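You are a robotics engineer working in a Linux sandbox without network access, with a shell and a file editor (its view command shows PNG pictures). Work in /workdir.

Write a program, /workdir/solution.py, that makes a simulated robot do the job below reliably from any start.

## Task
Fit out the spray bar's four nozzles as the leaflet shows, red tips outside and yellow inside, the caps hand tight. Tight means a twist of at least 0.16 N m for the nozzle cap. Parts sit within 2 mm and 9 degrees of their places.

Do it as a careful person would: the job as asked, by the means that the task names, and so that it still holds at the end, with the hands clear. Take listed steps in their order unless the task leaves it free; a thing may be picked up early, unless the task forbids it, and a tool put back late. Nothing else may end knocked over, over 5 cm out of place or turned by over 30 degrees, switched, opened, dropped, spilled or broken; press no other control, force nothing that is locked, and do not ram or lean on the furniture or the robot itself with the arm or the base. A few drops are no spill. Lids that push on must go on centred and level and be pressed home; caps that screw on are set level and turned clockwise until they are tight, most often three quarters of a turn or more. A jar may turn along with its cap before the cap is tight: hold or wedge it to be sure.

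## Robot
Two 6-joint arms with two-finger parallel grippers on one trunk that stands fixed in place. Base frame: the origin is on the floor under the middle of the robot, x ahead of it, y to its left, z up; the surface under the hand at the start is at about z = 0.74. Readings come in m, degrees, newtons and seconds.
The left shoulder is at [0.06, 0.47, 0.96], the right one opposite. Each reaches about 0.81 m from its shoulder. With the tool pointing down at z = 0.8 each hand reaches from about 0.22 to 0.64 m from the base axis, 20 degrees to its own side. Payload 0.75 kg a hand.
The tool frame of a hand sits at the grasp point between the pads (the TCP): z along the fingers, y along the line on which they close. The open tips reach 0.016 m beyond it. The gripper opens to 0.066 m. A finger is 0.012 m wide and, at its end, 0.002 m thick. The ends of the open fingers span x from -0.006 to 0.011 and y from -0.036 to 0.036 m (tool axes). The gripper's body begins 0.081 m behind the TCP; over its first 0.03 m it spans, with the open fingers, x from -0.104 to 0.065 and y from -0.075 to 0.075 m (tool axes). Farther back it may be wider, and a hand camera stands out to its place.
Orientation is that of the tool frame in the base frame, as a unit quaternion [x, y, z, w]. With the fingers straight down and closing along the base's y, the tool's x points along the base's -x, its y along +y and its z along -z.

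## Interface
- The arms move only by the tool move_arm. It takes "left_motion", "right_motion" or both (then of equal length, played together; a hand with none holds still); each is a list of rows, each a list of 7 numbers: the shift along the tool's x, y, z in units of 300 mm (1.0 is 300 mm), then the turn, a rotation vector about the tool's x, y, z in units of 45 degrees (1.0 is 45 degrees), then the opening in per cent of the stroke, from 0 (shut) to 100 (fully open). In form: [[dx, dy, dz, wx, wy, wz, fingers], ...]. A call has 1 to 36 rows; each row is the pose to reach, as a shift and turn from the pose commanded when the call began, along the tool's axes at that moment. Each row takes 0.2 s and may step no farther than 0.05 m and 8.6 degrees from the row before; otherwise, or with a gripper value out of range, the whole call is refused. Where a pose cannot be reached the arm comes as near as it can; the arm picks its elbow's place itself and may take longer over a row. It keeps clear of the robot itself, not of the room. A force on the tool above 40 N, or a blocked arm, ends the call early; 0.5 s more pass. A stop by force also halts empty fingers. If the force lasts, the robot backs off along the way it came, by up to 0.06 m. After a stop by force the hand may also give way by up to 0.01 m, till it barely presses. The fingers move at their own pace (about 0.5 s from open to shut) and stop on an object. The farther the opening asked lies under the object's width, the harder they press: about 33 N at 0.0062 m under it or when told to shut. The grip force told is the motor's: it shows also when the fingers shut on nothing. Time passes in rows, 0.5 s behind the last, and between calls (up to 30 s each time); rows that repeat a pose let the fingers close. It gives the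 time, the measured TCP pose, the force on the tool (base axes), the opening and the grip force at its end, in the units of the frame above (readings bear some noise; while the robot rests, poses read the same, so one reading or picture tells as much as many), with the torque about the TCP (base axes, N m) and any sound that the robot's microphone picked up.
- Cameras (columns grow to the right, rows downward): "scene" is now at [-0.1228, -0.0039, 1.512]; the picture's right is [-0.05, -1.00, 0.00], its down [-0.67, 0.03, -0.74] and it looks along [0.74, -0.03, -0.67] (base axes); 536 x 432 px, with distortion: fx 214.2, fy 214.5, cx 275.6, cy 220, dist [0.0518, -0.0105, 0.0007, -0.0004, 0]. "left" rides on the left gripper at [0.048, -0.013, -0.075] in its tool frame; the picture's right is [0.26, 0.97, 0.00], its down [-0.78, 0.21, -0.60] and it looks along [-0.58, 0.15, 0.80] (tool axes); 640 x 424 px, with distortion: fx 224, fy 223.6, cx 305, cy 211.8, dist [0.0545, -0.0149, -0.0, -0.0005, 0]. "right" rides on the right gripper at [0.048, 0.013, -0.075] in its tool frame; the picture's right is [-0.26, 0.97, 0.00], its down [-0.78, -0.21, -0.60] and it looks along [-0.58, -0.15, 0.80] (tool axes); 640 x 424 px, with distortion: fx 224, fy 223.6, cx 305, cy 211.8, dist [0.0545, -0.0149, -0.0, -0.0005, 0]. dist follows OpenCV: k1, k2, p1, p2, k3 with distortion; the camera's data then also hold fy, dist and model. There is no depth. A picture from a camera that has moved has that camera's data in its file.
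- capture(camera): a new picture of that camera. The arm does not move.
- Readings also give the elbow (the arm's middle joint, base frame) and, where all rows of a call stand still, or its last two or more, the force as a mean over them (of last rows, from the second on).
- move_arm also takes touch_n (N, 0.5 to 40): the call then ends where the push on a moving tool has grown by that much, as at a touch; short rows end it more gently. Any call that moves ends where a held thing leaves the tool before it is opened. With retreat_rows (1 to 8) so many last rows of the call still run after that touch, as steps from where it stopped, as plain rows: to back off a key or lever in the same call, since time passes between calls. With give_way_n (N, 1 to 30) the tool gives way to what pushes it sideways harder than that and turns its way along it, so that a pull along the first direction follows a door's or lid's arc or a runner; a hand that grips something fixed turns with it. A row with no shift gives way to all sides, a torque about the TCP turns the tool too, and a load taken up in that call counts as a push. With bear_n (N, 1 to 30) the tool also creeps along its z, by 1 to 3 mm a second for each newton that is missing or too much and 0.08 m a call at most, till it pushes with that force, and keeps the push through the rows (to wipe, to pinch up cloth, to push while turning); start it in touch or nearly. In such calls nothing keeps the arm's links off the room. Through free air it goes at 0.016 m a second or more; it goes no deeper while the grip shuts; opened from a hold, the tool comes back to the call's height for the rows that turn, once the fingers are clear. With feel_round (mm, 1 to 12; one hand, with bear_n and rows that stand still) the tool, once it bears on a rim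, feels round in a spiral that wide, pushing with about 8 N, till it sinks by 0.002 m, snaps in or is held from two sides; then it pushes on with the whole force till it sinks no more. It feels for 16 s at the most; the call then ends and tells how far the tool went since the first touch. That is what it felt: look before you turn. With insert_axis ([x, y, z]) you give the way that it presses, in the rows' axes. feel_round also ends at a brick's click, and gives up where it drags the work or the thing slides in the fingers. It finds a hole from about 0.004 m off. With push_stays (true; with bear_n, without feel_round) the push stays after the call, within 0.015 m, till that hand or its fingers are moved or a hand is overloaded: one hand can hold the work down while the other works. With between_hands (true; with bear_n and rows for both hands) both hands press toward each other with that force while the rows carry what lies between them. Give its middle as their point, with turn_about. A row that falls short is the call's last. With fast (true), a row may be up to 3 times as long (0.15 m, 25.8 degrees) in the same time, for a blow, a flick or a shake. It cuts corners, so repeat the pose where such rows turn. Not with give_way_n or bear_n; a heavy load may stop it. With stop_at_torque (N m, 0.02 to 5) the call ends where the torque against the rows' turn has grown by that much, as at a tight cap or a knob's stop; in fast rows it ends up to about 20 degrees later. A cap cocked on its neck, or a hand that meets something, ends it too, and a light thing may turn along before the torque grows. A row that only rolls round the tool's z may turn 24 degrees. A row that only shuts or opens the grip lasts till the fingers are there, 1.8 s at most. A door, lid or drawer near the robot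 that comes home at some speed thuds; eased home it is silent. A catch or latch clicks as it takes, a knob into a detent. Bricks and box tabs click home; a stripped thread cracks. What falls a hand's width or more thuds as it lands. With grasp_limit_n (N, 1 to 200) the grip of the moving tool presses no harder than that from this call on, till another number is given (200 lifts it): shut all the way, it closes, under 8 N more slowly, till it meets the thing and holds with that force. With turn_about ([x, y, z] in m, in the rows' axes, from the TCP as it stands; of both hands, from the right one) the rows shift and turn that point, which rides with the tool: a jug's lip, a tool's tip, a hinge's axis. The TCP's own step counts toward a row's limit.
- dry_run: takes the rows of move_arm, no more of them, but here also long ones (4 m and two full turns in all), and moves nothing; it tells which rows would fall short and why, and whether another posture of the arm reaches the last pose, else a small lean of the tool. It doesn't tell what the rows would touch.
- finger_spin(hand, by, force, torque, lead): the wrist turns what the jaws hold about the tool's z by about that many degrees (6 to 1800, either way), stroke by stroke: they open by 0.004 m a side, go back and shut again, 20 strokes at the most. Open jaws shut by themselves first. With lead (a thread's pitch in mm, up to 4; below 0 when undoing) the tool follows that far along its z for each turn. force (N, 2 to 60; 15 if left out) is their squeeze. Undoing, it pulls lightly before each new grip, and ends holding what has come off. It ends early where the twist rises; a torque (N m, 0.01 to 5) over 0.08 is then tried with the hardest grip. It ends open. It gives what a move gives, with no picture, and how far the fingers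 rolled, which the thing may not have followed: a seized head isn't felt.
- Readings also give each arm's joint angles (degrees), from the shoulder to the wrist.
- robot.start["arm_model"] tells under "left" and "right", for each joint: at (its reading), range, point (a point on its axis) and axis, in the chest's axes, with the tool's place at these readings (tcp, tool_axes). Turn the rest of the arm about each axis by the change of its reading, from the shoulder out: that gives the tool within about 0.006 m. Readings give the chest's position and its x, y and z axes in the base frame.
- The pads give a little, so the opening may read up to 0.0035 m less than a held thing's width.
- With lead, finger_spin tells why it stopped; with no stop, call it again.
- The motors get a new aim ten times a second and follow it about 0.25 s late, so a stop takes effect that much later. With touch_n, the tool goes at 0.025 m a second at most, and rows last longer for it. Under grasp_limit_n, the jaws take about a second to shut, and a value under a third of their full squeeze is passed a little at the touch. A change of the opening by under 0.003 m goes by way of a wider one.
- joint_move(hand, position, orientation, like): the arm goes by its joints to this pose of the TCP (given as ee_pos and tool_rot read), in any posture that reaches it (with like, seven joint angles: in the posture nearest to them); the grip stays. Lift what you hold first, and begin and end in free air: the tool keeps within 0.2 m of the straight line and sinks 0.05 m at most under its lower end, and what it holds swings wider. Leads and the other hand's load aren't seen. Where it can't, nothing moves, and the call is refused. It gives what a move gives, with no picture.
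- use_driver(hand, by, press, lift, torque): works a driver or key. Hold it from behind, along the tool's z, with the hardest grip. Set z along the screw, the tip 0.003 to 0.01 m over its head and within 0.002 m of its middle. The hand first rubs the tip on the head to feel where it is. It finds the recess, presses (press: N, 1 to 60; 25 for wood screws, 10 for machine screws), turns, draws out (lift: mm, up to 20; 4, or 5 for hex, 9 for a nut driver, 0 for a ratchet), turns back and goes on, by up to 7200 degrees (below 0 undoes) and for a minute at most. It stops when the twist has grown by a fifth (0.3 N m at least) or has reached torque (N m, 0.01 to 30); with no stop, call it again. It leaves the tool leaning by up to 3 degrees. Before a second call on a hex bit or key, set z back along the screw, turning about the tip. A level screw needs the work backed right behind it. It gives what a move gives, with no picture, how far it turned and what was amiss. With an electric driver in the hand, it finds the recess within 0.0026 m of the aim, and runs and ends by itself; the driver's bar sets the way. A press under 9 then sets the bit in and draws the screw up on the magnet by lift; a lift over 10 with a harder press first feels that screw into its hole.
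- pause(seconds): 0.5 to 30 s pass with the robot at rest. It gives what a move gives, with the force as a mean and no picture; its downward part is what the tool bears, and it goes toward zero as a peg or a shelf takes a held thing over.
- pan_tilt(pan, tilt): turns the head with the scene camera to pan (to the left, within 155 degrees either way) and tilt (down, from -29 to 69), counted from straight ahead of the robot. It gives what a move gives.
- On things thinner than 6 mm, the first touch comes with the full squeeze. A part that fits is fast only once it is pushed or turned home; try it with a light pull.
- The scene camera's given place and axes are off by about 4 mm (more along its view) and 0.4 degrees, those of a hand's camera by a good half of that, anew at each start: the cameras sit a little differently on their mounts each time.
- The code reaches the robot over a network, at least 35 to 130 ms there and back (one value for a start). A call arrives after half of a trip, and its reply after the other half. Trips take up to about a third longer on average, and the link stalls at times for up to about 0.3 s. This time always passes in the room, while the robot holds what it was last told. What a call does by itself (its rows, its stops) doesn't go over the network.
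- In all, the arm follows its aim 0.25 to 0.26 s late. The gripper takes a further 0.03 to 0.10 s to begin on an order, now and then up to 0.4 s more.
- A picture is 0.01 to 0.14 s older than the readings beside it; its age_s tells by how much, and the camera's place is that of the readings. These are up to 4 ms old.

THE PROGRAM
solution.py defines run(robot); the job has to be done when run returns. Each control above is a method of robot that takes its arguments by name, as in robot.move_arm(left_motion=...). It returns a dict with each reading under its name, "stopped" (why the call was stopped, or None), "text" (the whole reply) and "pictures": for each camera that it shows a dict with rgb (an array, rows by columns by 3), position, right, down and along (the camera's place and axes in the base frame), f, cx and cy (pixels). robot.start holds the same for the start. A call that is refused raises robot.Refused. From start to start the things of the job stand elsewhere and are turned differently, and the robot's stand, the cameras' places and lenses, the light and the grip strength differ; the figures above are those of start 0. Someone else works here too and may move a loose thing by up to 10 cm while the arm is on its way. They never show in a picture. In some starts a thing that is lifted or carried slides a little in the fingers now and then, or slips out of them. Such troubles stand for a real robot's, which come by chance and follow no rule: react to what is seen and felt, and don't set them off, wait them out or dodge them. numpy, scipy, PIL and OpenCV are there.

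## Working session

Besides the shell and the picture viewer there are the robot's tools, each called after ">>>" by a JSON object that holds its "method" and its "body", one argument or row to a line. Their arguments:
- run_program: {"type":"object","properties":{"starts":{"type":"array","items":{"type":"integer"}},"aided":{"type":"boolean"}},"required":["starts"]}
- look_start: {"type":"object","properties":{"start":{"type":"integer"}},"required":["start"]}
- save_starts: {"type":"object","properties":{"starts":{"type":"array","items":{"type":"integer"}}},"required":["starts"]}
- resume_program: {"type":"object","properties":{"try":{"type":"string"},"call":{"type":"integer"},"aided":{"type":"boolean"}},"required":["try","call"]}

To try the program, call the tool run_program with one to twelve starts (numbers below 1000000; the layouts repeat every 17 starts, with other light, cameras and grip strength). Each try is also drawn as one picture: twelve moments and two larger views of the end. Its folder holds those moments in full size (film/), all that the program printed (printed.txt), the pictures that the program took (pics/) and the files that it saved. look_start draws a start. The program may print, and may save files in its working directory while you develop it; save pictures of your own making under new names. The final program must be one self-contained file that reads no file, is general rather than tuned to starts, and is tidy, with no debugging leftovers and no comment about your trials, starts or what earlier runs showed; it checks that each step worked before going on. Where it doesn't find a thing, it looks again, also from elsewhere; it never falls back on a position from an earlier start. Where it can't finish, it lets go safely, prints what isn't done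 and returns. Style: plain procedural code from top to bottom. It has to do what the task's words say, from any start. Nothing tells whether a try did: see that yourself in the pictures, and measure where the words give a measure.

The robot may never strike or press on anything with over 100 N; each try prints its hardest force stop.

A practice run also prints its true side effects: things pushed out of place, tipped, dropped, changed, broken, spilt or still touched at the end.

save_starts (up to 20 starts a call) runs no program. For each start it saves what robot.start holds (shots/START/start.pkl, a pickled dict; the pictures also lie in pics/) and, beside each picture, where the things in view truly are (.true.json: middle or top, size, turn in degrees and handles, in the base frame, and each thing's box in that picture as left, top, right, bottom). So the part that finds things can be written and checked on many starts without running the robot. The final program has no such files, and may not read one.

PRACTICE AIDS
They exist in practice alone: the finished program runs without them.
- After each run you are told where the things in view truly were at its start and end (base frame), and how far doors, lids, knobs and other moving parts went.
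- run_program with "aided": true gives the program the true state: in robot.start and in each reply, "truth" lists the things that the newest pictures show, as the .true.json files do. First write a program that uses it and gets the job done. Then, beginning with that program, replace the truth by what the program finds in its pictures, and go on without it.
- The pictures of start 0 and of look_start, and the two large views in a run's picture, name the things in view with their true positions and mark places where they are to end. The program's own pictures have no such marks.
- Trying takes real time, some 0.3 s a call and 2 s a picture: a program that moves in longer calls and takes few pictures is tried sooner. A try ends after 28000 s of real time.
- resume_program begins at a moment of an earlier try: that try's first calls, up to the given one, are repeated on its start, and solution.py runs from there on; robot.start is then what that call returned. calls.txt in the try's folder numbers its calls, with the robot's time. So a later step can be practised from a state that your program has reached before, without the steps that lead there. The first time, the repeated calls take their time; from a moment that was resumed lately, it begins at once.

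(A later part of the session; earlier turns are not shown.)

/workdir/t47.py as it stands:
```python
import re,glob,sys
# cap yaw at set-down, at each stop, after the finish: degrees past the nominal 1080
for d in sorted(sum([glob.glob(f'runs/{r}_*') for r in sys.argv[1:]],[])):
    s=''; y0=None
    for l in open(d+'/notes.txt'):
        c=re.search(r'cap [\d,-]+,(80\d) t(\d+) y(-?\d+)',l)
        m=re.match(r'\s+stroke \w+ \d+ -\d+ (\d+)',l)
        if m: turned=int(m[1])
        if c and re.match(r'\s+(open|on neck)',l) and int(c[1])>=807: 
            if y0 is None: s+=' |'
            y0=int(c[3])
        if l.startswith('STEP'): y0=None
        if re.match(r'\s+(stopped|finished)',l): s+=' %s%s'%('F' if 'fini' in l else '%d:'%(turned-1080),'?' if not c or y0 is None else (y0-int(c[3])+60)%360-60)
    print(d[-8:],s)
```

```bash
cd /workdir && for s in 228 247 257 237 234 72 76 250; do echo == $s; grep -E "FAULT|tilt|right |tighten" runs/040_start$s/notes.txt | grep -v "stroke" | cut -c1-170 | grep -E "FAULT|  right |tighten|tilt" | awk '!/tilt/ || p {print} {p=/FAULT|  right /}' | head -50; done | head -230
```

```text
== 228
  FAULT -1 9.47 [11.6, -8.3, -5.6]
  tilt 44 [69.69 18.7  25.27] [(0, 0.781), (0, 0.781)]
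  FAULT 1 9.32 [-14.7, -11.7, 4.1]
  tilt 53 [46.84 28.92 17.51] [(0, 0.781), (0, 0.781)]
   right -1 [ 6.68  1.27 -2.73] 21.3 [-10.3, 5.9, 3.3] 72 T:
   right -1 [ 5.73  0.85 -2.53] 21.3 [8.0, -4.1, -0.8] 73 T:
  tilt 74 [69.7  13.68 18.89] [(0, 0.781), (0, 0.781)]
  FAULT 1 11.65 [-17.5, 13.2, 6.6]
  tilt 116 [42.   12.44 65.06] [(7, 0.781), (7, 0.781)]
   right 1 [-5.97  1.82 -2.33] 21.1 [12.7, -9.7, 0.2] 119 T:cor 578,55,801 t2 y145
   right 1 [-5.48  1.74 -2.64] 21.1 [-3.9, 4.0, 1.1] 120 T:cor 578,55,800 t1 y145
  tilt 121 [68.31 13.82 24.58] [(0, 0.781), (0, 0.781)]
  FAULT -1 11.79 [13.9, 11.7, -5.4]
  tilt 134 [59.34 24.7  22.69] [(0, 0.781), (0, 0.781)]
  FAULT 1 10.85 [-14.8, 8.0, 4.4]
  tilt 191 [ 17.88   6.21 112.43] [(7, 0.781), (7, 0.781)]
   right 1 [-6.59  1.64 -3.06] 30.0 [11.1, -8.1, 0.4] 194 T:red 579,146,811 t0 y112;cap 579,145,803 t0 y-157
   right 1 [-6.54  1.76 -3.44] 30.0 [-4.5, 4.2, 1.0] 195 T:red 579,146,811 t0 y112;cap 579,145,803 t0 y-157
  tilt 196 [150.31  10.07  12.76] [(0, 0.781), (0, 0.781)]
   tighten left 60 -25 32.6 40/0 31/1
   tighten left 60 -25 33.4 36/0 30/1
   tighten left 60 -25 32.9 42/0 31/0
   tighten left 45 -38 32.8 31/1 67/0
   tighten left 45 -38 32.6 45/2 54/2
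   tighten left 45 -38 32.5 39/2 57/1
   tighten right 35 -38 32.9 47/1 33/1
   tighten right 35 -38 32.9 49/1 36/0
   tighten right 35 -38 32.9 42/1 31/0
  FAULT -1 9.28 [14.5, 9.0, -1.1]
  tilt 287 [175.39  15.05  12.05] [(0, 0.781), (0, 0.781)]
   tighten right 60 -32 33.0 8/0 8/1 7/1 7/1 51/2 50/1
   tighten right 60 -32 32.9 44/1 32/1
   tighten right 60 -32 33.0 43/1 34/1
== 247
  FAULT -1 11.2 [12.8, 7.8, 0.2]
  tilt 66 [44.76 25.24 13.28] []
  FAULT 1 11.64 [-16.8, 10.0, 5.6]
  tilt 75 [68.47 23.97 90.38] [(7, 0.781), (7, 0.781)]
   right 1 [-7.97  1.02 -2.12] 21.2 [8.2, -4.2, 0.0] 78 T:cor 580,144,800 t0 y65
   right 1 [-6.65  0.9  -2.2 ] 21.2 [-10.4, 5.9, 3.9] 79 T:cor 581,144,800 t0 y65
  tilt 80 [121.37  44.54  26.6 ] [(0, 0.781), (0, 0.781)]
  FAULT -1 10.92 [16.0, 8.5, -0.1]
  tilt 141 [79.63 31.62 18.19] [(0, 0.781), (0, 0.781)]
  FAULT 1 10.03 [-13.9, -8.0, 5.5]
  tilt 179 [162.14  34.07  18.97] [(0, 0.781), (0, 0.781)]
  FAULT -1 13.36 [16.3, -9.5, -0.9]
  tilt 192 [ 53.08 174.23  11.04] [(7, 0.785), (7, 0.785)]
   right -1 [ 6.88 -0.33 -3.15] 29.2 [-13.5, 8.2, 5.2] 195 T:red 581,144,811 t0 y89;cap 581,145,803 t0 y-105
   right -1 [ 6.61 -0.27 -3.08] 29.2 [5.8, -3.8, -0.5] 196 T:red 581,144,811 t0 y89;cap 581,145,803 t0 y-105
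  tilt 197 [211.01  33.59  20.71] [(0, 0.781), (0, 0.781)]
   tighten left 60 -25 33.0 5/1 11/1 12/1 8/1 8/1 4/1 7/1 3/1 7/1 2/1 5/1 3/2 -2/2 5/2 1/1 3/2 0/2 3/2 9/2 4/2 49/3 59/2
   tighten left 60 -25 31.8 27/0 40/0 60/0
   tighten left 60 -25 33.1 30/1 39/1
   tighten left 40 -38 33.0 36/1 38/1
   tighten left 40 -38 33.0 55/1 49/2
   tighten left 40 -38 32.7 52/1 43/1
   tighten right 35 -38 32.4 38/2 39/2
   tighten right 35 -38 32.9 45/1 35/1
   tighten right 35 -38 33.0 48/2 35/1
  FAULT 1 9.8 [-14.2, -8.6, 5.2]
  tilt 292 [195.32  12.19   7.7 ] [(0, 0.781), (0, 0.781)]
   tighten right 60 -32 33.3 56/1 49/1
   tighten right 60 -32 33.2 54/1 49/0
   tighten right 60 -32 33.3 51/1 50/1
== 257
  FAULT 1 10.43 [-13.7, -8.2, 5.1]
  tilt 66 [46.95 31.53 18.45] [(0, 0.781), (0, 0.781)]
  FAULT 1 12.58 [-17.1, 10.4, 6.8]
  tilt 75 [ 90.01  28.23 102.62] [(7, 0.781), (7, 0.781)]
   right 1 [-6.84 -0.13 -1.98] 21.3 [10.7, -7.2, -0.3] 78 T:cor 579,145,800 t0 y73
   right 1 [-6.01  0.21 -2.18] 21.3 [-7.0, 5.5, 2.8] 79 T:cor 580,145,800 t0 y73
  tilt 80 [137.31  41.46  26.97] [(0, 0.781), (0, 0.781)]
  FAULT -1 11.75 [14.6, -11.2, -5.6]
  tilt 156 [108.07  25.1   23.57] [(0, 0.781), (0, 0.781)]
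   tighten left 60 -25 34.2 36/1 37/1
   tighten left 60 -25 32.7 48/1 44/0
   tighten left 60 -25 32.6 50/2 42/1
  FAULT 1 9.89 [-14.8, 11.6, 5.3]
  tilt 230 [142.11  10.28  14.96] [(0, 0.781), (0, 0.781)]
   tighten left 40 -38 33.1 47/1 38/1
   tighten left 40 -38 32.8 43/0 35/0
   tighten left 40 -38 33.5 44/1 38/1
  FAULT -1 11.32 [17.1, 13.7, -7.1]
  tilt 255 [166.36  12.13  12.26] [(0, 0.781), (0, 0.781)]
   tighten right 30 -38 33.1 33/0 34/0
   tighten right 30 -38 32.8 45/1 36/2
   tighten right 30 -38 32.7 39/1 31/0
  FAULT -1 12.14 [18.7, 11.7, -2.1]
  tilt 280 [ 10.76 141.91   7.73] [(7, 0.785), (7, 0.785)]
   right -1 [ 6.75 -1.2  -2.74] 30.0 [-12.3, -7.4, 6.0] 283 T:red 581,-125,811 t0 y-178;cap 581,-125,803 t0 y2
   right -1 [ 6.09 -1.36 -2.63] 30.0 [7.1, 4.6, -0.2] 284 T:red 580,-125,811 t0 y-178;cap 580,-126,803 t0 y3
  tilt 285 [193.55  14.06   7.51] [(0, 0.781), (0, 0.781)]
   tighten right 60 -38 33.0 10/1 12/1 14/1 8/1 6/1 7/1 5/1 6/1 2/1 3/1 -1/1 1/1 0/1 2/1 5/1 8/1 7/1 27/1 41/1 21/1 48/1
   tighten right 60 -38 32.8 35/1 31/1
   tighten right 60 -38 33.1 38/1 34/1
== 237
  FAULT 1 12.15 [-18.1, -11.9, 6.8]
  tilt 81 [57.07 20.49 43.19] [(7, 0.781), (7, 0.781)]
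  FAULT -1 12.8 [16.6, -10.8, -1.4]
  tilt 113 [ 68.83 124.03  20.58] [(7, 0.785), (7, 0.785)]
   right -1 [ 6.86  0.3  -2.2 ] 21.2 [-11.5, 7.5, 5.9] 116 T:
   right -1 [ 6.47  0.35 -2.33] 21.2 [6.9, -5.2, 0.0] 117 T:
  tilt 118 [129.1   39.31  33.07] [(0, 0.781), (0, 0.781)]
  FAULT -1 12.93 [15.2, -11.2, -7.6]
  tilt 165 [ 79.41 139.85  17.75] [(7, 0.785), (7, 0.785)]
   right -1 [ 7.46  0.76 -1.04] 21.2 [-11.5, 7.9, 5.7] 168 T:red 584,95,812 t4 y-176
   right -1 [ 6.13  0.8  -1.42] 21.2 [6.0, -4.3, 0.4] 169 T:red 582,95,812 t3 y-176
  tilt 170 [155.64  46.4   32.36] [(0, 0.781), (0, 0.781)]
  FAULT -1 10.88 [14.7, 7.0, -0.7]
  tilt 200 [39.18 65.5  10.91] [(7, 0.785), (7, 0.785)]
   right -1 [ 7.39 -2.46 -1.73] 21.5 [-10.9, -5.0, 3.6] 203 T:red 583,-175,812 t2 y-65
   right -1 [ 6.02 -2.48 -1.83] 21.3 [6.8, 4.3, 0.6] 204 T:red 581,-175,812 t1 y-65
  tilt 205 [97.52 12.25 23.72] [(0, 0.781), (0, 0.781)]
  FAULT 1 9.56 [-14.7, 9.6, 6.8]
  tilt 218 [246.19  35.4   30.82] [(0, 0.781), (0, 0.781)]
   tighten left 50 -38 31.3 32/1 38/1
   tighten left 50 -38 32.8 35/1 41/1
   tighten left 50 -38 32.9 30/1 42/2
   tighten left 20 -38 32.7 56/0 48/0
   tighten left 20 -38 32.7 56/1 42/1
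   tighten left 20 -38 33.0 55/0 45/0
   tighten right 50 -38 33.1 56/1 76/2
   tighten right 50 -38 32.2 55/1 71/2
   tighten right 50 -38 33.4 56/1 75/1
  FAULT -1 9.54 [15.6, 7.7, -0.8]
  tilt 293 [189.8    8.89   8.13] [(0, 0.781), (0, 0.781)]
   tighten right 60 -25 33.0 8/1 4/1 3/1 8/1 3/1 5/1 2/1 5/1 4/1 1/1 3/1 1/1 5/1 5/1 51/1 49/1
   tighten right 60 -25 33.1 22/0 37/1 56/1
   tighten right 60 -25 32.5 23/1 35/1 57/1
== 234
  FAULT 1 10.93 [-17.4, 13.5, 6.5]
  tilt 44 [ 76.33  29.05 127.36] [(7, 0.781), (7, 0.781)]
   right 1 [-6.86  1.45 -3.25] 21.1 [10.4, -8.0, -0.8] 47 T:str 579,56,784 t1 y-25
   right 1 [-5.15  0.93 -3.62] 21.1 [-6.9, 5.2, 1.7] 48 T:str 580,55,784 t0 y-25
  tilt 49 [170.55  37.39  32.6 ] [(0, 0.781), (0, 0.781)]
  FAULT -1 10.23 [13.6, 8.6, 0.1]
  tilt 66 [47.17 75.43 13.99] [(7, 0.785)]
   right -1 [ 7.61 -1.61 -2.69] 21.4 [-9.5, -6.5, 3.2] 69 T:
   right -1 [ 5.12 -1.74 -3.29] 21.4 [8.1, 4.8, 0.0] 70 T:
  tilt 71 [72.17 45.68 37.13] []
  FAULT 1 14.01 [-15.2, -12.7, 5.2]
  tilt 127 [67.33 21.81 94.99] [(7, 0.781), (7, 0.781)]
   right 1 [-8.35 -0.28 -2.84] 21.1 [13.5, 11.1, -0.3] 130 T:cor 579,-36,800 t1 y100
   right 1 [-8.03 -0.22 -3.25] 21.1 [-6.2, -4.5, 0.4] 131 T:cor 580,-36,800 t1 y100
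  tilt 132 [86.92 53.19 17.87] [(0, 0.781), (0, 0.781)]
  FAULT 1 13.53 [-15.3, -8.8, 7.0]
  tilt 141 [85.65 27.04 74.32] [(7, 0.781), (7, 0.781)]
== 72
  FAULT -1 9.73 [13.1, 9.6, -2.1]
  tilt 79 [48.71 15.59 21.39] [(0, 0.781), (0, 0.781)]
  FAULT 1 11.83 [-16.4, 9.9, 8.6]
  tilt 88 [53.37 21.27 68.21] [(7, 0.781), (7, 0.781)]
   right 1 [-6.81  0.3  -0.87] 21.4 [5.2, -3.8, 0.1] 91 T:str 530,195,784 t0 y-151;cor 530,195,800 t0 y93
   right 1 [-6.04  0.16 -1.16] 21.4 [-6.5, 3.3, 2.0] 92 T:str 531,195,784 t0 y-151;cor 531,194,800 t0 y93
  tilt 93 [101.27  37.16  21.38] [(0, 0.781)]
  FAULT -1 13.91 [13.6, -11.9, -4.5]
  tilt 110 [84.07 22.23 19.11] [(0, 0.781), (0, 0.781)]
  FAULT 1 11.07 [-12.2, 6.6, 4.3]
  tilt 130 [128.08  33.77  17.7 ] [(0, 0.781), (0, 0.781)]
  FAULT 1 10.37 [-14.3, 13.7, 6.3]
  tilt 147 [123.75  18.39  15.95] [(0, 0.781), (0, 0.781)]
  FAULT -1 10.57 [12.3, 10.7, -1.1]
  tilt 157 [107.26  21.66  18.24] [(0, 0.781), (0, 0.781)]
   tighten left 60 -25 31.4 31/0 27/1 8/1 8/0 2/0 7/0 4/1 6/1 1/0 38/0
   tighten left 60 -25 33.2 43/0 35/0
   tighten left 60 -25 33.2 45/1 37/1
   tighten left 60 -25 33.4 53/1 50/0
   tighten left 60 -25 33.1 67/1 52/1
   tighten left 60 -25 33.1 63/1 55/1
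   tighten left 45 -38 32.5 32/1 50/1
   tighten left 45 -38 33.3 59/1 51/1
   tighten left 45 -38 32.9 61/1 50/1
   tighten right 60 -25 32.8 7/1 8/1 2/1 7/1 8/1 11/1 5/1 8/1 4/1 1/1 3/0 8/1 6/1 5/1 7/1 4/0 45/0 70/1
   tighten right 60 -25 32.5 50/1 40/1
   tighten right 60 -25 33.0 54/1 38/1
== 76
  FAULT -1 13.34 [12.3, -11.5, -4.8]
  tilt 50 [137.85  42.21  23.55] [(0, 0.781), (0, 0.781)]
  FAULT 1 13.98 [-17.0, -14.0, 9.2]
  tilt 59 [47.76 19.32 50.08] [(7, 0.781), (7, 0.781)]
   right 1 [-8.17  0.34 -2.27] 21.0 [9.4, 7.4, -1.3] 62 T:str 529,-85,784 t0 y34
   right 1 [-7.69  0.54 -2.37] 21.0 [-7.1, -5.7, 1.6] 63 T:str 530,-85,784 t0 y34
  tilt 64 [62.82 33.88 19.67] [(0, 0.781), (0, 0.781)]
  FAULT -1 10.67 [14.0, 7.5, -0.7]
  tilt 73 [56.53 40.61 16.61] [(0, 0.781)]
  FAULT 1 14.83 [-15.8, 14.6, 4.9]
  tilt 91 [149.69  44.99  19.85] [(0, 0.781)]
  FAULT -1 14.37 [13.5, -10.8, -5.7]
  tilt 133 [178.24  40.47  22.84] [(0, 0.781), (0, 0.781)]
   tighten left 60 -25 32.5 39/1 62/1
   tighten left 60 -25 33.0 32/1 57/1
   tighten left 60 -25 32.7 35/1 61/1
   tighten left 45 -38 32.8 45/0 64/0
   tighten left 45 -38 33.2 53/1 59/1
   tighten left 45 -38 32.2 44/2 52/2
  FAULT 1 11.92 [-16.4, -12.5, 6.6]
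  tilt 226 [187.69  15.25  16.61] [(0, 0.781), (0, 0.781)]
   tighten right 60 -25 32.6 28/2 28/2
   tighten right 60 -25 33.1 32/1 35/1
   tighten right 60 -25 32.6 26/1 33/1 57/1
   tighten right 60 -25 32.9 31/1 9/1 3/1 4/1 3/1 4/1 4/1 4/1 6/1 15/1 54/0
   tighten right 60 -25 33.0 52/1 38/2
   tighten right 60 -25 32.9 48/2 38/2
== 250
  FAULT -1 9.29 [10.4, -8.1, -0.6]
  tilt 121 [64.84 16.99 21.45] [(0, 0.781), (0, 0.781)]
  FAULT 1 13.33 [-13.5, 10.4, 3.5]
  tilt 134 [143.72  35.86  22.16] [(0, 0.781), (0, 0.781)]
  FAULT -1 9.69 [11.9, -9.9, -6.6]
  tilt 169 [171.69  30.65  19.19] [(0, 0.781), (0, 0.781)]
  FAULT -1 10.63 [9.5, 7.0, 0.7]
  tilt 186 [107.91  26.21  14.83] [(0, 0.781), (0, 0.781)]
  FAULT -1 10.22 [11.6, -8.0, -1.2]
  tilt 199 [151.49   8.31  19.55] [(0, 0.781), (0, 0.781)]
   tighten left 60 -25 27.4 5/2 6/2 4/1 3/1 12/1 12/1 -3/1 3/0 50/1 36/1
   tighten left 60 -25 26.5 19/1 35/1 54/0
   tighten left 60 -25 27.2 22/1 35/0 51/0
   tighten left 60 -25 26.9 36/1 46/0
   tighten left 60 -25 26.9 23/1 49/0 49/0
   tighten left 60 -25 26.8 24/2 46/1 53/0
   tighten right 60 -25 26.8 38/1 37/1
   tighten right 60 -25 26.8 63/2 42/1
   tighten right 60 -25 27.2 63/2 45/1
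  FAULT 1 12.33 [-15.4, -11.8, 7.9]
  tilt 273 [193.06   9.35  10.21] [(0, 0.781), (0, 0.781)]
   tighten right 60 -25 27.3 43/1 37/1
   tighten right 60 -25 26.9 40/1 39/0
   tighten right 60 -25 27.4 42/1 45/1
```

```bash
cd /workdir && python3 t47.py 040 2>&1 | tail -50
```

```text
start228  | 20:12 F12 F12 F12 | 8:9 F14 F14 F14 | 6:0 F0 F0 F0 | -7:-5 F18 F18 F18
start234 
start237  | 13:-1 F-1 F-1 F0 | 60:72 F72 F72 F72 | 11:-1 F-1 F-1 F-1 | 0:-8 F64 F64 F64
start247  | -7:-9 F94 F94 F94 | 4:-7 F0 F0 F0 | -8:-8 F0 F0 F0 | -6:-1 F0 F0 F0
start250  | -5:-7 F35 F35 F35 | 58:53 F58 F58 F58 | 14:7 F14 F14 F14 | 27:15 F15 F15 F15
start257  | -12:-5 F0 F0 F0 | 42:24 F24 F24 F24 | -6:-7 F-1 F0 F0 | -5:-3 F85 F85 F85
_start72  | 7:-2 F37 F37 F36 | -6:-2 F0 F0 F0 | -12:-6 F-1 F-1 F-1 | -5:-6 F78 F78 F78
_start76  | 62:47 F47 F47 F47 | 1:5 F5 F5 F5 | -1:2 F11 F15 F15 | 8:-4 F42 F42 F42
```

```bash
cd /workdir && cat src/50_looking.py && grep -n "def bar_tilt" -A32 src/*.py | head -60
```

```text
# ---------------------------------------------------------------- looking and calibrating

def make_view(picture):
    free = np.zeros(picture["rgb"].shape[:2], np.uint8)
    free[3:-3, 3:-3] = 1
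    return {"smooth": cv2.GaussianBlur(np.asarray(picture["rgb"], np.uint8), (0, 0), 0.7),
            "lens": np.r_[picture["f"], picture["fy"], picture["cx"], picture["cy"], picture["dist"]],
            "camera": camera_pose(picture), "free": free}


def mask_fingers(arm, view, margin=5):
    view["free"][3:-3, 3:-3] = 1
    for side in (-1, 1):
        corners = apply(inverse(arm["camera"]), on_finger(FINGER_HULL, view["width"], side))
        hull = cv2.convexHull(np.rint(project(view["lens"], corners)).astype(np.int32))
        cv2.fillConvexPoly(view["free"], hull, 0)
        cv2.polylines(view["free"], [hull], True, 0, margin)


def look(world, arm):
    """A picture from this hand, placed by the arm's readings."""
    reply = world["robot"].capture(camera=arm["hand"])
    view = make_view(reply["pictures"][arm["hand"]])
    view.update(hand=arm["hand"], q=arm["q"], width=arm["width"], camera=true_camera(arm, arm["q"]))
    mask_fingers(arm, view)
    trace(world, arm, "look", reply, view=view)  #dev
    return view


def find_board(world):
    """The board's pose from the head camera: the greenest rectangle of its size."""
    view = make_view(world["robot"].capture(camera="scene")["pictures"]["scene"])
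    world["calls"] += 1  #dev
    height, step = TABLE_TOP + BOARD_THICK, 4.0
    grid = np.stack([*np.mgrid[100:900:step, -700:700:step], np.full((200, 350), height)], axis=-1)
    colours = np.log(10.0 + sample(view["smooth"], pixels_of(view, grid)))
    green = np.clip(colours[..., 1] - colours[..., 0], -0.3, 0.3).astype(np.float32)
    offsets = np.stack([*np.mgrid[-55:56, -95:96], np.zeros((111, 191))], axis=-1) * step
    found = []
    for yaw in range(-12, 13):
        beyond = (np.abs((offsets @ turn(Z, yaw))[..., :2]) - BOARD_HALF).max(axis=-1)
        pattern = (-np.sign(beyond) * (np.abs(beyond) < 25)).astype(np.float32)
        scores = cv2.filter2D(green, -1, pattern / np.abs(pattern).sum())
        best = np.unravel_index(scores.argmax(), scores.shape)
        found.append((scores[best], pose(grid[best], turn(Z, yaw))))
    score, board = max(found, key=lambda item: item[0])
    note("board", score, board[:3, 3], board[1, 0])  #dev
    if score < 0.03:
        raise RuntimeError("the board was not seen")
    return board


def calibrate_fingers(arm, views):
    """Find where the hand's camera sits from where it sees the ends of the open fingers."""
    blend = {"smooth": sum(view["smooth"] / np.float32(len(views)) for view in views),
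             "lens": views[0]["lens"], "camera": arm["camera"],
             "free": np.ones_like(views[0]["free"])}
    guesses = [pose((x, y, z)) for x in (-4, 0, 4) for y in (-4, 0, 4) for z in (-5, 0, 5)]
    place, score = best_fit([blend], finger_edges(np.median([view["width"] for view in views])),
                            guesses, [3, 3, 3, 0, 0, 0], (10, 6, 3, 2))
    note("fingers", arm["hand"], place[:3, 3], score)  #dev
    if score < 0.6:
        raise RuntimeError("the fingers were not seen")
    arm["camera"] = inverse(place) @ arm["camera"]
    for view in views:
        mask_fingers(arm, view)


def arm_rows(arm, q, match):
    """Pixels that edges move with errors in the arm's base, its joints and its hand."""
    tool, jacobian = forward(arm, q + arm["offsets"])
    grip = grip_pose(arm, q)
    return -np.c_[twist_rows(match, arm["points"][1]), twist_rows(match, tool[:3, 3]) @ jacobian,
                  twist_rows(match, grip[:3, 3]) @ block_diag(grip[:3, :3], grip[:3, :3])]


def calibrate_arms(world, views):
    """Fit the errors in each arm's geometry, and the board's place, to the pictures."""
    state, board = np.zeros(39), world["board"]
    spread = ([1.5] * 3 + [0.01] * 3 + [0.05] * 6 + [1] * 3 + [0.005] * 3) * 2 + [4, 4, 0.01]
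    for reach in (36, 24, 14, 9, 6, 4, 3, 3, None):
        for arm, errors in zip(world["arms"].values(), state[:36].reshape(2, 6, 3)):
            shoulder = arm["points"][1]
            arm["base"] = pose(shoulder + errors[0], rotation(errors[1])) @ pose(-shoulder)
            arm["offsets"] = errors[2:4].flatten()
            arm["end"] = pose(FINGERTIP + errors[4], rotation(errors[5]))
        world["board"] = pose(board[:3, 3] + (*state[36:38], 0),
                              rotation(state[38] * Z) @ board[:3, :3])
        world["bar"] = world["board"] @ BAR_ON_BOARD
        if reach is None:
            break
        rows, matches = [], []
        for view in views:
            arm, column = world["arms"][view["hand"]], 18 * HANDS.index(view["hand"])
            view["camera"] = true_camera(arm, view["q"])
            for model, place in ((BOARD, world["board"]), (BAR, world["bar"])):
                match = match_edges(view, model, place, reach)
                match["clear"] *= (reach < 10) | (model["tone"][match["chosen"]] == "green")
                block = np.zeros((len(match["offset"]), len(state)))
                block[:, column:column + 18] = arm_rows(arm, view["q"], match)
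                block[:, 36:] = twist_rows(match, world["board"][:3, 3])[:, [0, 1, 5]]
                rows.append(block)
                matches.append(match)
        match = joined(matches)
        state += robust_step(np.vstack(rows), match["offset"], 0.6 / reach * match["clear"], state,
                             spread, reach / 3)
    note("calibration", (state * (([1] * 3 + [57.3] * 9 + [1] * 3 + [57.3] * 3) * 2 + [1, 1, 57.3])).round(1), agreement(match, 2).mean(), agreement(match, .7).mean())  #dev
    if agreement(match, 2).mean() < 0.35:
        raise RuntimeError("the pictures do not fit the board")


def place_camera(world, view):
    """Correct the camera's pose by the edges of the board and the bar."""
    state = np.zeros(6)
    for reach in (6, 3, 2):
        eye = view["camera"][:3, 3]
        matches = [match_edges(view, BOARD, world["board"], reach),
                   match_edges(view, BAR, world["bar"], reach)]
        match = joined(matches)
        step = robust_step(-twist_rows(match, eye), match["offset"], 0.3 * match["clear"], state,
                           [1.2] * 3 + [0.004] * 3, reach / 3)
        state += step
        view["camera"] = pose(eye + step[:3], rotation(step[3:]) @ view["camera"][:3, :3])
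    view["fit"] = state * [1, 1, 1, 57.3, 57.3, 57.3], agreement(match).sum()  #dev


def sight(world, arm):
    """A picture placed by the board and the bar, with the way from it to the arm's own reckoning."""
    view = look(world, arm)
    place_camera(world, view)
    view["to_arm"] = true_camera(arm, view["q"]) @ inverse(view["camera"])
    return view


def viewpoint(arm, point, preferred, lean=30.0):
    """An easy pose with the fingers' ends at the point, its heading near the preferred one."""
    choices = []
    for heading in range(0, 360, 15):
        grip = pose(point, hand_axes(preferred + heading, lean))
        room = length((apply(grip, (-60, 0, -130)) - arm["points"][1])[:2])
        if room > 190 and ease(arm, solve_joints(arm, grip)) > 8:
            choices.append((min(heading, 360 - heading), grip))
    return min(choices, key=lambda choice: choice[0])[1] if choices else None


def survey(world, arm):
    """Pictures of this arm's side of the table from many postures."""
    views, side = [], SIDE[arm["hand"]]
    for x, height, swing, across in ((-185, 125, 40, (-110, 10, 130, 250, 370)),
                                     (-60, 150, 180, (420, 300, 180)),
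                                     (40, 125, -35, (420, 290, 160, 40)),
                                     (-70, 125, -30, (-100, 20, 170))):
        for y in across:
            point = np.array([world["board"][0, 3] + x, side * y, TABLE_TOP + height])
            reach = (point - arm["points"][1]) * (1, 1, 0)
            point += unit(reach) * max(0.0, 260 - length(reach))
            grip = viewpoint(arm, point, bearing(arm, point) + side * swing)
            if grip is not None:
                travel(world, arm, grip, STROKE)
                views.append(look(world, arm))
    park(world, arm)
    return views


src/80_handling.py:254:def bar_tilt(world, views):
src/80_handling.py-255-    """The way along x in which the bar is tipped and jammed in its frame, or 0 if it is upright."""
src/80_handling.py-256-    scores = dict.fromkeys((0, -1, 1), 0.0)
src/80_handling.py-257-    for way, (neck, tip) in product(scores, zip(NECKS, TIPS)):
src/80_handling.py-258-        neck = world["bar"] @ pose(14 * way * X, turn(Y, 7 * way)) @ pose(-14 * way * X) @ neck
src/80_handling.py-259-        for model, height in ((NECK, 0), (PARTS[tip], SEATS[tip]), (PARTS["cap"], -4.5)):
src/80_handling.py-260-            match = fit_pose(views, model, neck @ pose(height * Z), [0.5] * 3 + [0] * 3, (3, 2))[1]
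src/80_handling.py-261-            scores[way] += share_seen(match) ** 2 * len(match["offset"]) * (0.75 if way else 1)
src/80_handling.py-262-    note("  tilt", views[0]["n"], np.array(list(scores.values())), [(t["tilt"], t["centre"][2]) for e in LOG[-3:] if e["kind"] == "look" for t in e["reply"].get("truth", []) if "bar pipe" in t["name"]])  #dev
src/80_handling.py-263-    return max(scores, key=scores.get)
src/80_handling.py-264-
src/80_handling.py-265-
```

```bash
cd /workdir && grep -n -E "STEP|TROUBLE|FAULT" runs/040_start234/notes.txt | head -40; awk '/STEP 7 /{p=1} p' runs/040_start234/notes.txt | cut -c1-220 | head -70
```

```text
1:STEP 0 strainer 0 call 0 time None
26:STEP 1 strainer 1 call 88 time 181.9
41:  FAULT 1 10.93 [-17.4, 13.5, 6.5]
48:STEP 2 strainer 2 call 137 time 282.2
64:STEP 3 strainer 3 call 164 time 333.3
79:  FAULT -1 10.23 [13.6, 8.6, 0.1]
86:STEP 4 core 0 call 212 time 415.9
102:STEP 5 core 1 call 243 time 477.3
119:STEP 6 core 2 call 272 time 520.0
122:TROUBLE a core is not where it was
145:  FAULT 1 14.01 [-15.2, -12.7, 5.2]
152:STEP 7 core 3 call 389 time 781.6
167:  FAULT 1 13.53 [-15.3, -8.8, 7.0]
170:TROUBLE no loose core was found
178:TROUBLE no loose core was found
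186:TROUBLE no loose core was found
194:TROUBLE no loose core was found
202:TROUBLE no loose core was found
210:TROUBLE no loose core was found
STEP 7 core 3 call 389 time 781.6
  direct 12.0
  refit 134 0.89 [0.13 0.37 0.  ]
  refit 135 0.86 [-0.15  0.16  0.  ]
  pick right core [ 0 32  0] err [ 0.42  0.41 -0.02] 4 T:cor 401,-118,758 t0 y89
  closed 13.6
  in hand 136 0.8 [ 2.15 -0.    0.91] turn -1.92 T:cor 582,-121,831 t5 y124;str 580,-125,784 t0 y80
  neck 136 [ 0.22  0.12  0.51 -0.01  0.01  0.01] bar [74.23  0.77] 116 0.54
   top [ 573.87 -125.57  808.49] foot [-5.34  0.15  4.89] err [1.25 0.56 2.08] 2
  in hand 137 0.75 [ 2.05 -0.12  1.51] turn 3.75 T:cor 579,-124,818 t6 y124;str 580,-125,784 t0 y80
  neck 137 [-0.1   0.23  0.14  0.03  0.03  0.02] bar [74.19  0.94] 96 0.52
   top [ 574.21 -125.55  808.85] foot [-4.84 -0.01  5.16] err [-0.12 -0.55 -1.09] 5
  down core 0 [-0.3  -0.94 -3.49] left 1.11 138 T:cor 581,-125,808 t3 y124;str 581,-125,784 t1 y80
  open 139 T:cor 580,-125,800 t0 y120;str 581,-125,784 t0 y80
  neck 140 [-1.36 -1.75  0.76  0.05 -0.05 -0.31] bar [74.29 -0.2 ] 241 0.56
  FAULT 1 13.53 [-15.3, -8.8, 7.0]
  tilt 141 [85.65 27.04 74.32] [(7, 0.781), (7, 0.781)]
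  on neck 141 core 0.28 [0.44 0.37 1.85] other 0.47 [0.27 0.24 9.13] 4.85 T:cor 585,-124,801 t7 y119
TROUBLE no loose core was found
board 0.11 [512.   8. 754.] 0.0
fingers left [ 0.    0.   -0.01] 0.92
fingers right [ 0.09  0.02 -0.22] 0.95
calibration [  0.9  -1.5   0.1   0.4   0.2  -0.    0.8  -0.2  -0.1  -2.    1.4   0.9   0.7  -0.1   0.3   0.1   0.   -0.    0.8   1.3  -0.1  -0.2   0.1  -0.   -0.2  -0.4   0.1  -0.2   2.1   0.6  -0.1  -0.1  -0.
  -0.1   0.    0.  -11.8   1.3  -0.2] 0.75 0.6
parts red 0.88 t0 red 0.79 t0 blu 0.82 t0 blu 0.77 t0 blu 0.41 t180 yel 0.83 t0 yel 0.88 t0 cap 0.80 t0 cap 0.73 t0 cap 0.79 t0 cap 0.76 t0 str 0.39 t40 str 0.38 t180 str 0.46 t180
call 492
TROUBLE no loose core was found
board 0.11 [512.   8. 754.] 0.0
fingers left [ 0.01 -0.    0.03] 0.92
fingers right [-0.  0. -0.] 0.95
calibration [  0.8  -1.6  -0.2   0.4   0.   -0.    0.8  -0.1  -0.1  -2.    1.4   0.9   0.7  -0.1   0.4   0.1   0.   -0.    0.8   1.4  -0.3  -0.2   0.1  -0.   -0.2  -0.4   0.1  -0.1   2.1   0.6   0.    0.2   0.2
  -0.   -0.    0.  -11.5   1.4  -0.2] 0.75 0.59
parts red 0.87 t0 red 0.80 t0 blu 0.81 t0 blu 0.77 t0 blu 0.39 t180 yel 0.85 t0 yel 0.90 t0 cap 0.79 t0 cap 0.75 t0 cap 0.78 t0 cap 0.77 t0 str 0.44 t180
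call 554
TROUBLE no loose core was found
board 0.11 [512.   8. 754.] 0.0
fingers left [-0.    0.   -0.02] 0.92
fingers right [ 0.   -0.    0.01] 0.95
calibration [  0.9  -1.9  -0.1   0.5   0.3  -0.    0.8  -0.4  -0.1  -2.    1.5   0.9   0.2   0.    0.2   0.1   0.1   0.    0.7   1.6  -0.1  -0.1  -0.1  -0.   -0.2  -0.1   0.1  -0.2   2.    0.6   0.2   0.    0.2
  -0.1  -0.1   0.  -11.6   1.9  -0.1] 0.75 0.6
parts red 0.87 t0 red 0.80 t0 blu 0.78 t0 blu 0.81 t0 blu 0.42 t180 yel 0.83 t0 yel 0.89 t0 cap 0.79 t0 cap 0.78 t0 cap 0.75 t0 cap 0.74 t0 cap 0.44 t99 str 0.44 t180
call 616
TROUBLE no loose core was found
board 0.11 [512.   8. 754.] 0.0
fingers left [-0.   -0.   -0.01] 0.92
fingers right [-0.  0.  0.] 0.95
calibration [  0.9  -1.7   0.5   0.4   0.2  -0.    0.9  -0.1  -0.1  -2.1   1.4   1.1   0.5  -0.4  -0.    0.2   0.1  -0.    0.8   1.5  -0.4  -0.2   0.   -0.   -0.2  -0.5   0.2  -0.1   2.1   0.6  -0.2  -0.3   0.1
  -0.1   0.    0.  -11.9   1.2  -0.1] 0.75 0.6
parts red 0.86 t0 red 0.80 t0 blu 0.81 t0 blu 0.77 t0 blu 0.44 t180 yel 0.85 t0 yel 0.89 t0 cap 0.80 t0 cap 0.76 t0 cap 0.79 t0 cap 0.76 t0 str 0.43 t39 str 0.39 t180 str 0.44 t180
call 678
TROUBLE no loose core was found
board 0.11 [512.   8. 754.] 0.0
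fingers left [0.   0.   0.01] 0.92
fingers right [-0.  0. -0.] 0.95
calibration [  0.8  -1.5   0.4   0.4   0.2  -0.    0.8  -0.2  -0.2  -1.9   1.4   0.8   0.9   0.1   0.3   0.2  -0.   -0.    0.8   1.4  -0.3  -0.2   0.2  -0.   -0.2  -0.5   0.2  -0.2   2.1   0.7  -0.1   0.2   0.1
  -0.2   0.    0.  -11.7   0.8  -0.2] 0.75 0.6
parts red 0.87 t0 red 0.81 t0 blu 0.82 t0 blu 0.78 t0 blu 0.38 t180 yel 0.85 t0 yel 0.90 t0 cap 0.81 t0 cap 0.74 t0 cap 0.77 t0 cap 0.73 t0 str 0.39 t180 str 0.39 t41 str 0.45 t180
call 740
TROUBLE no loose core was found
```

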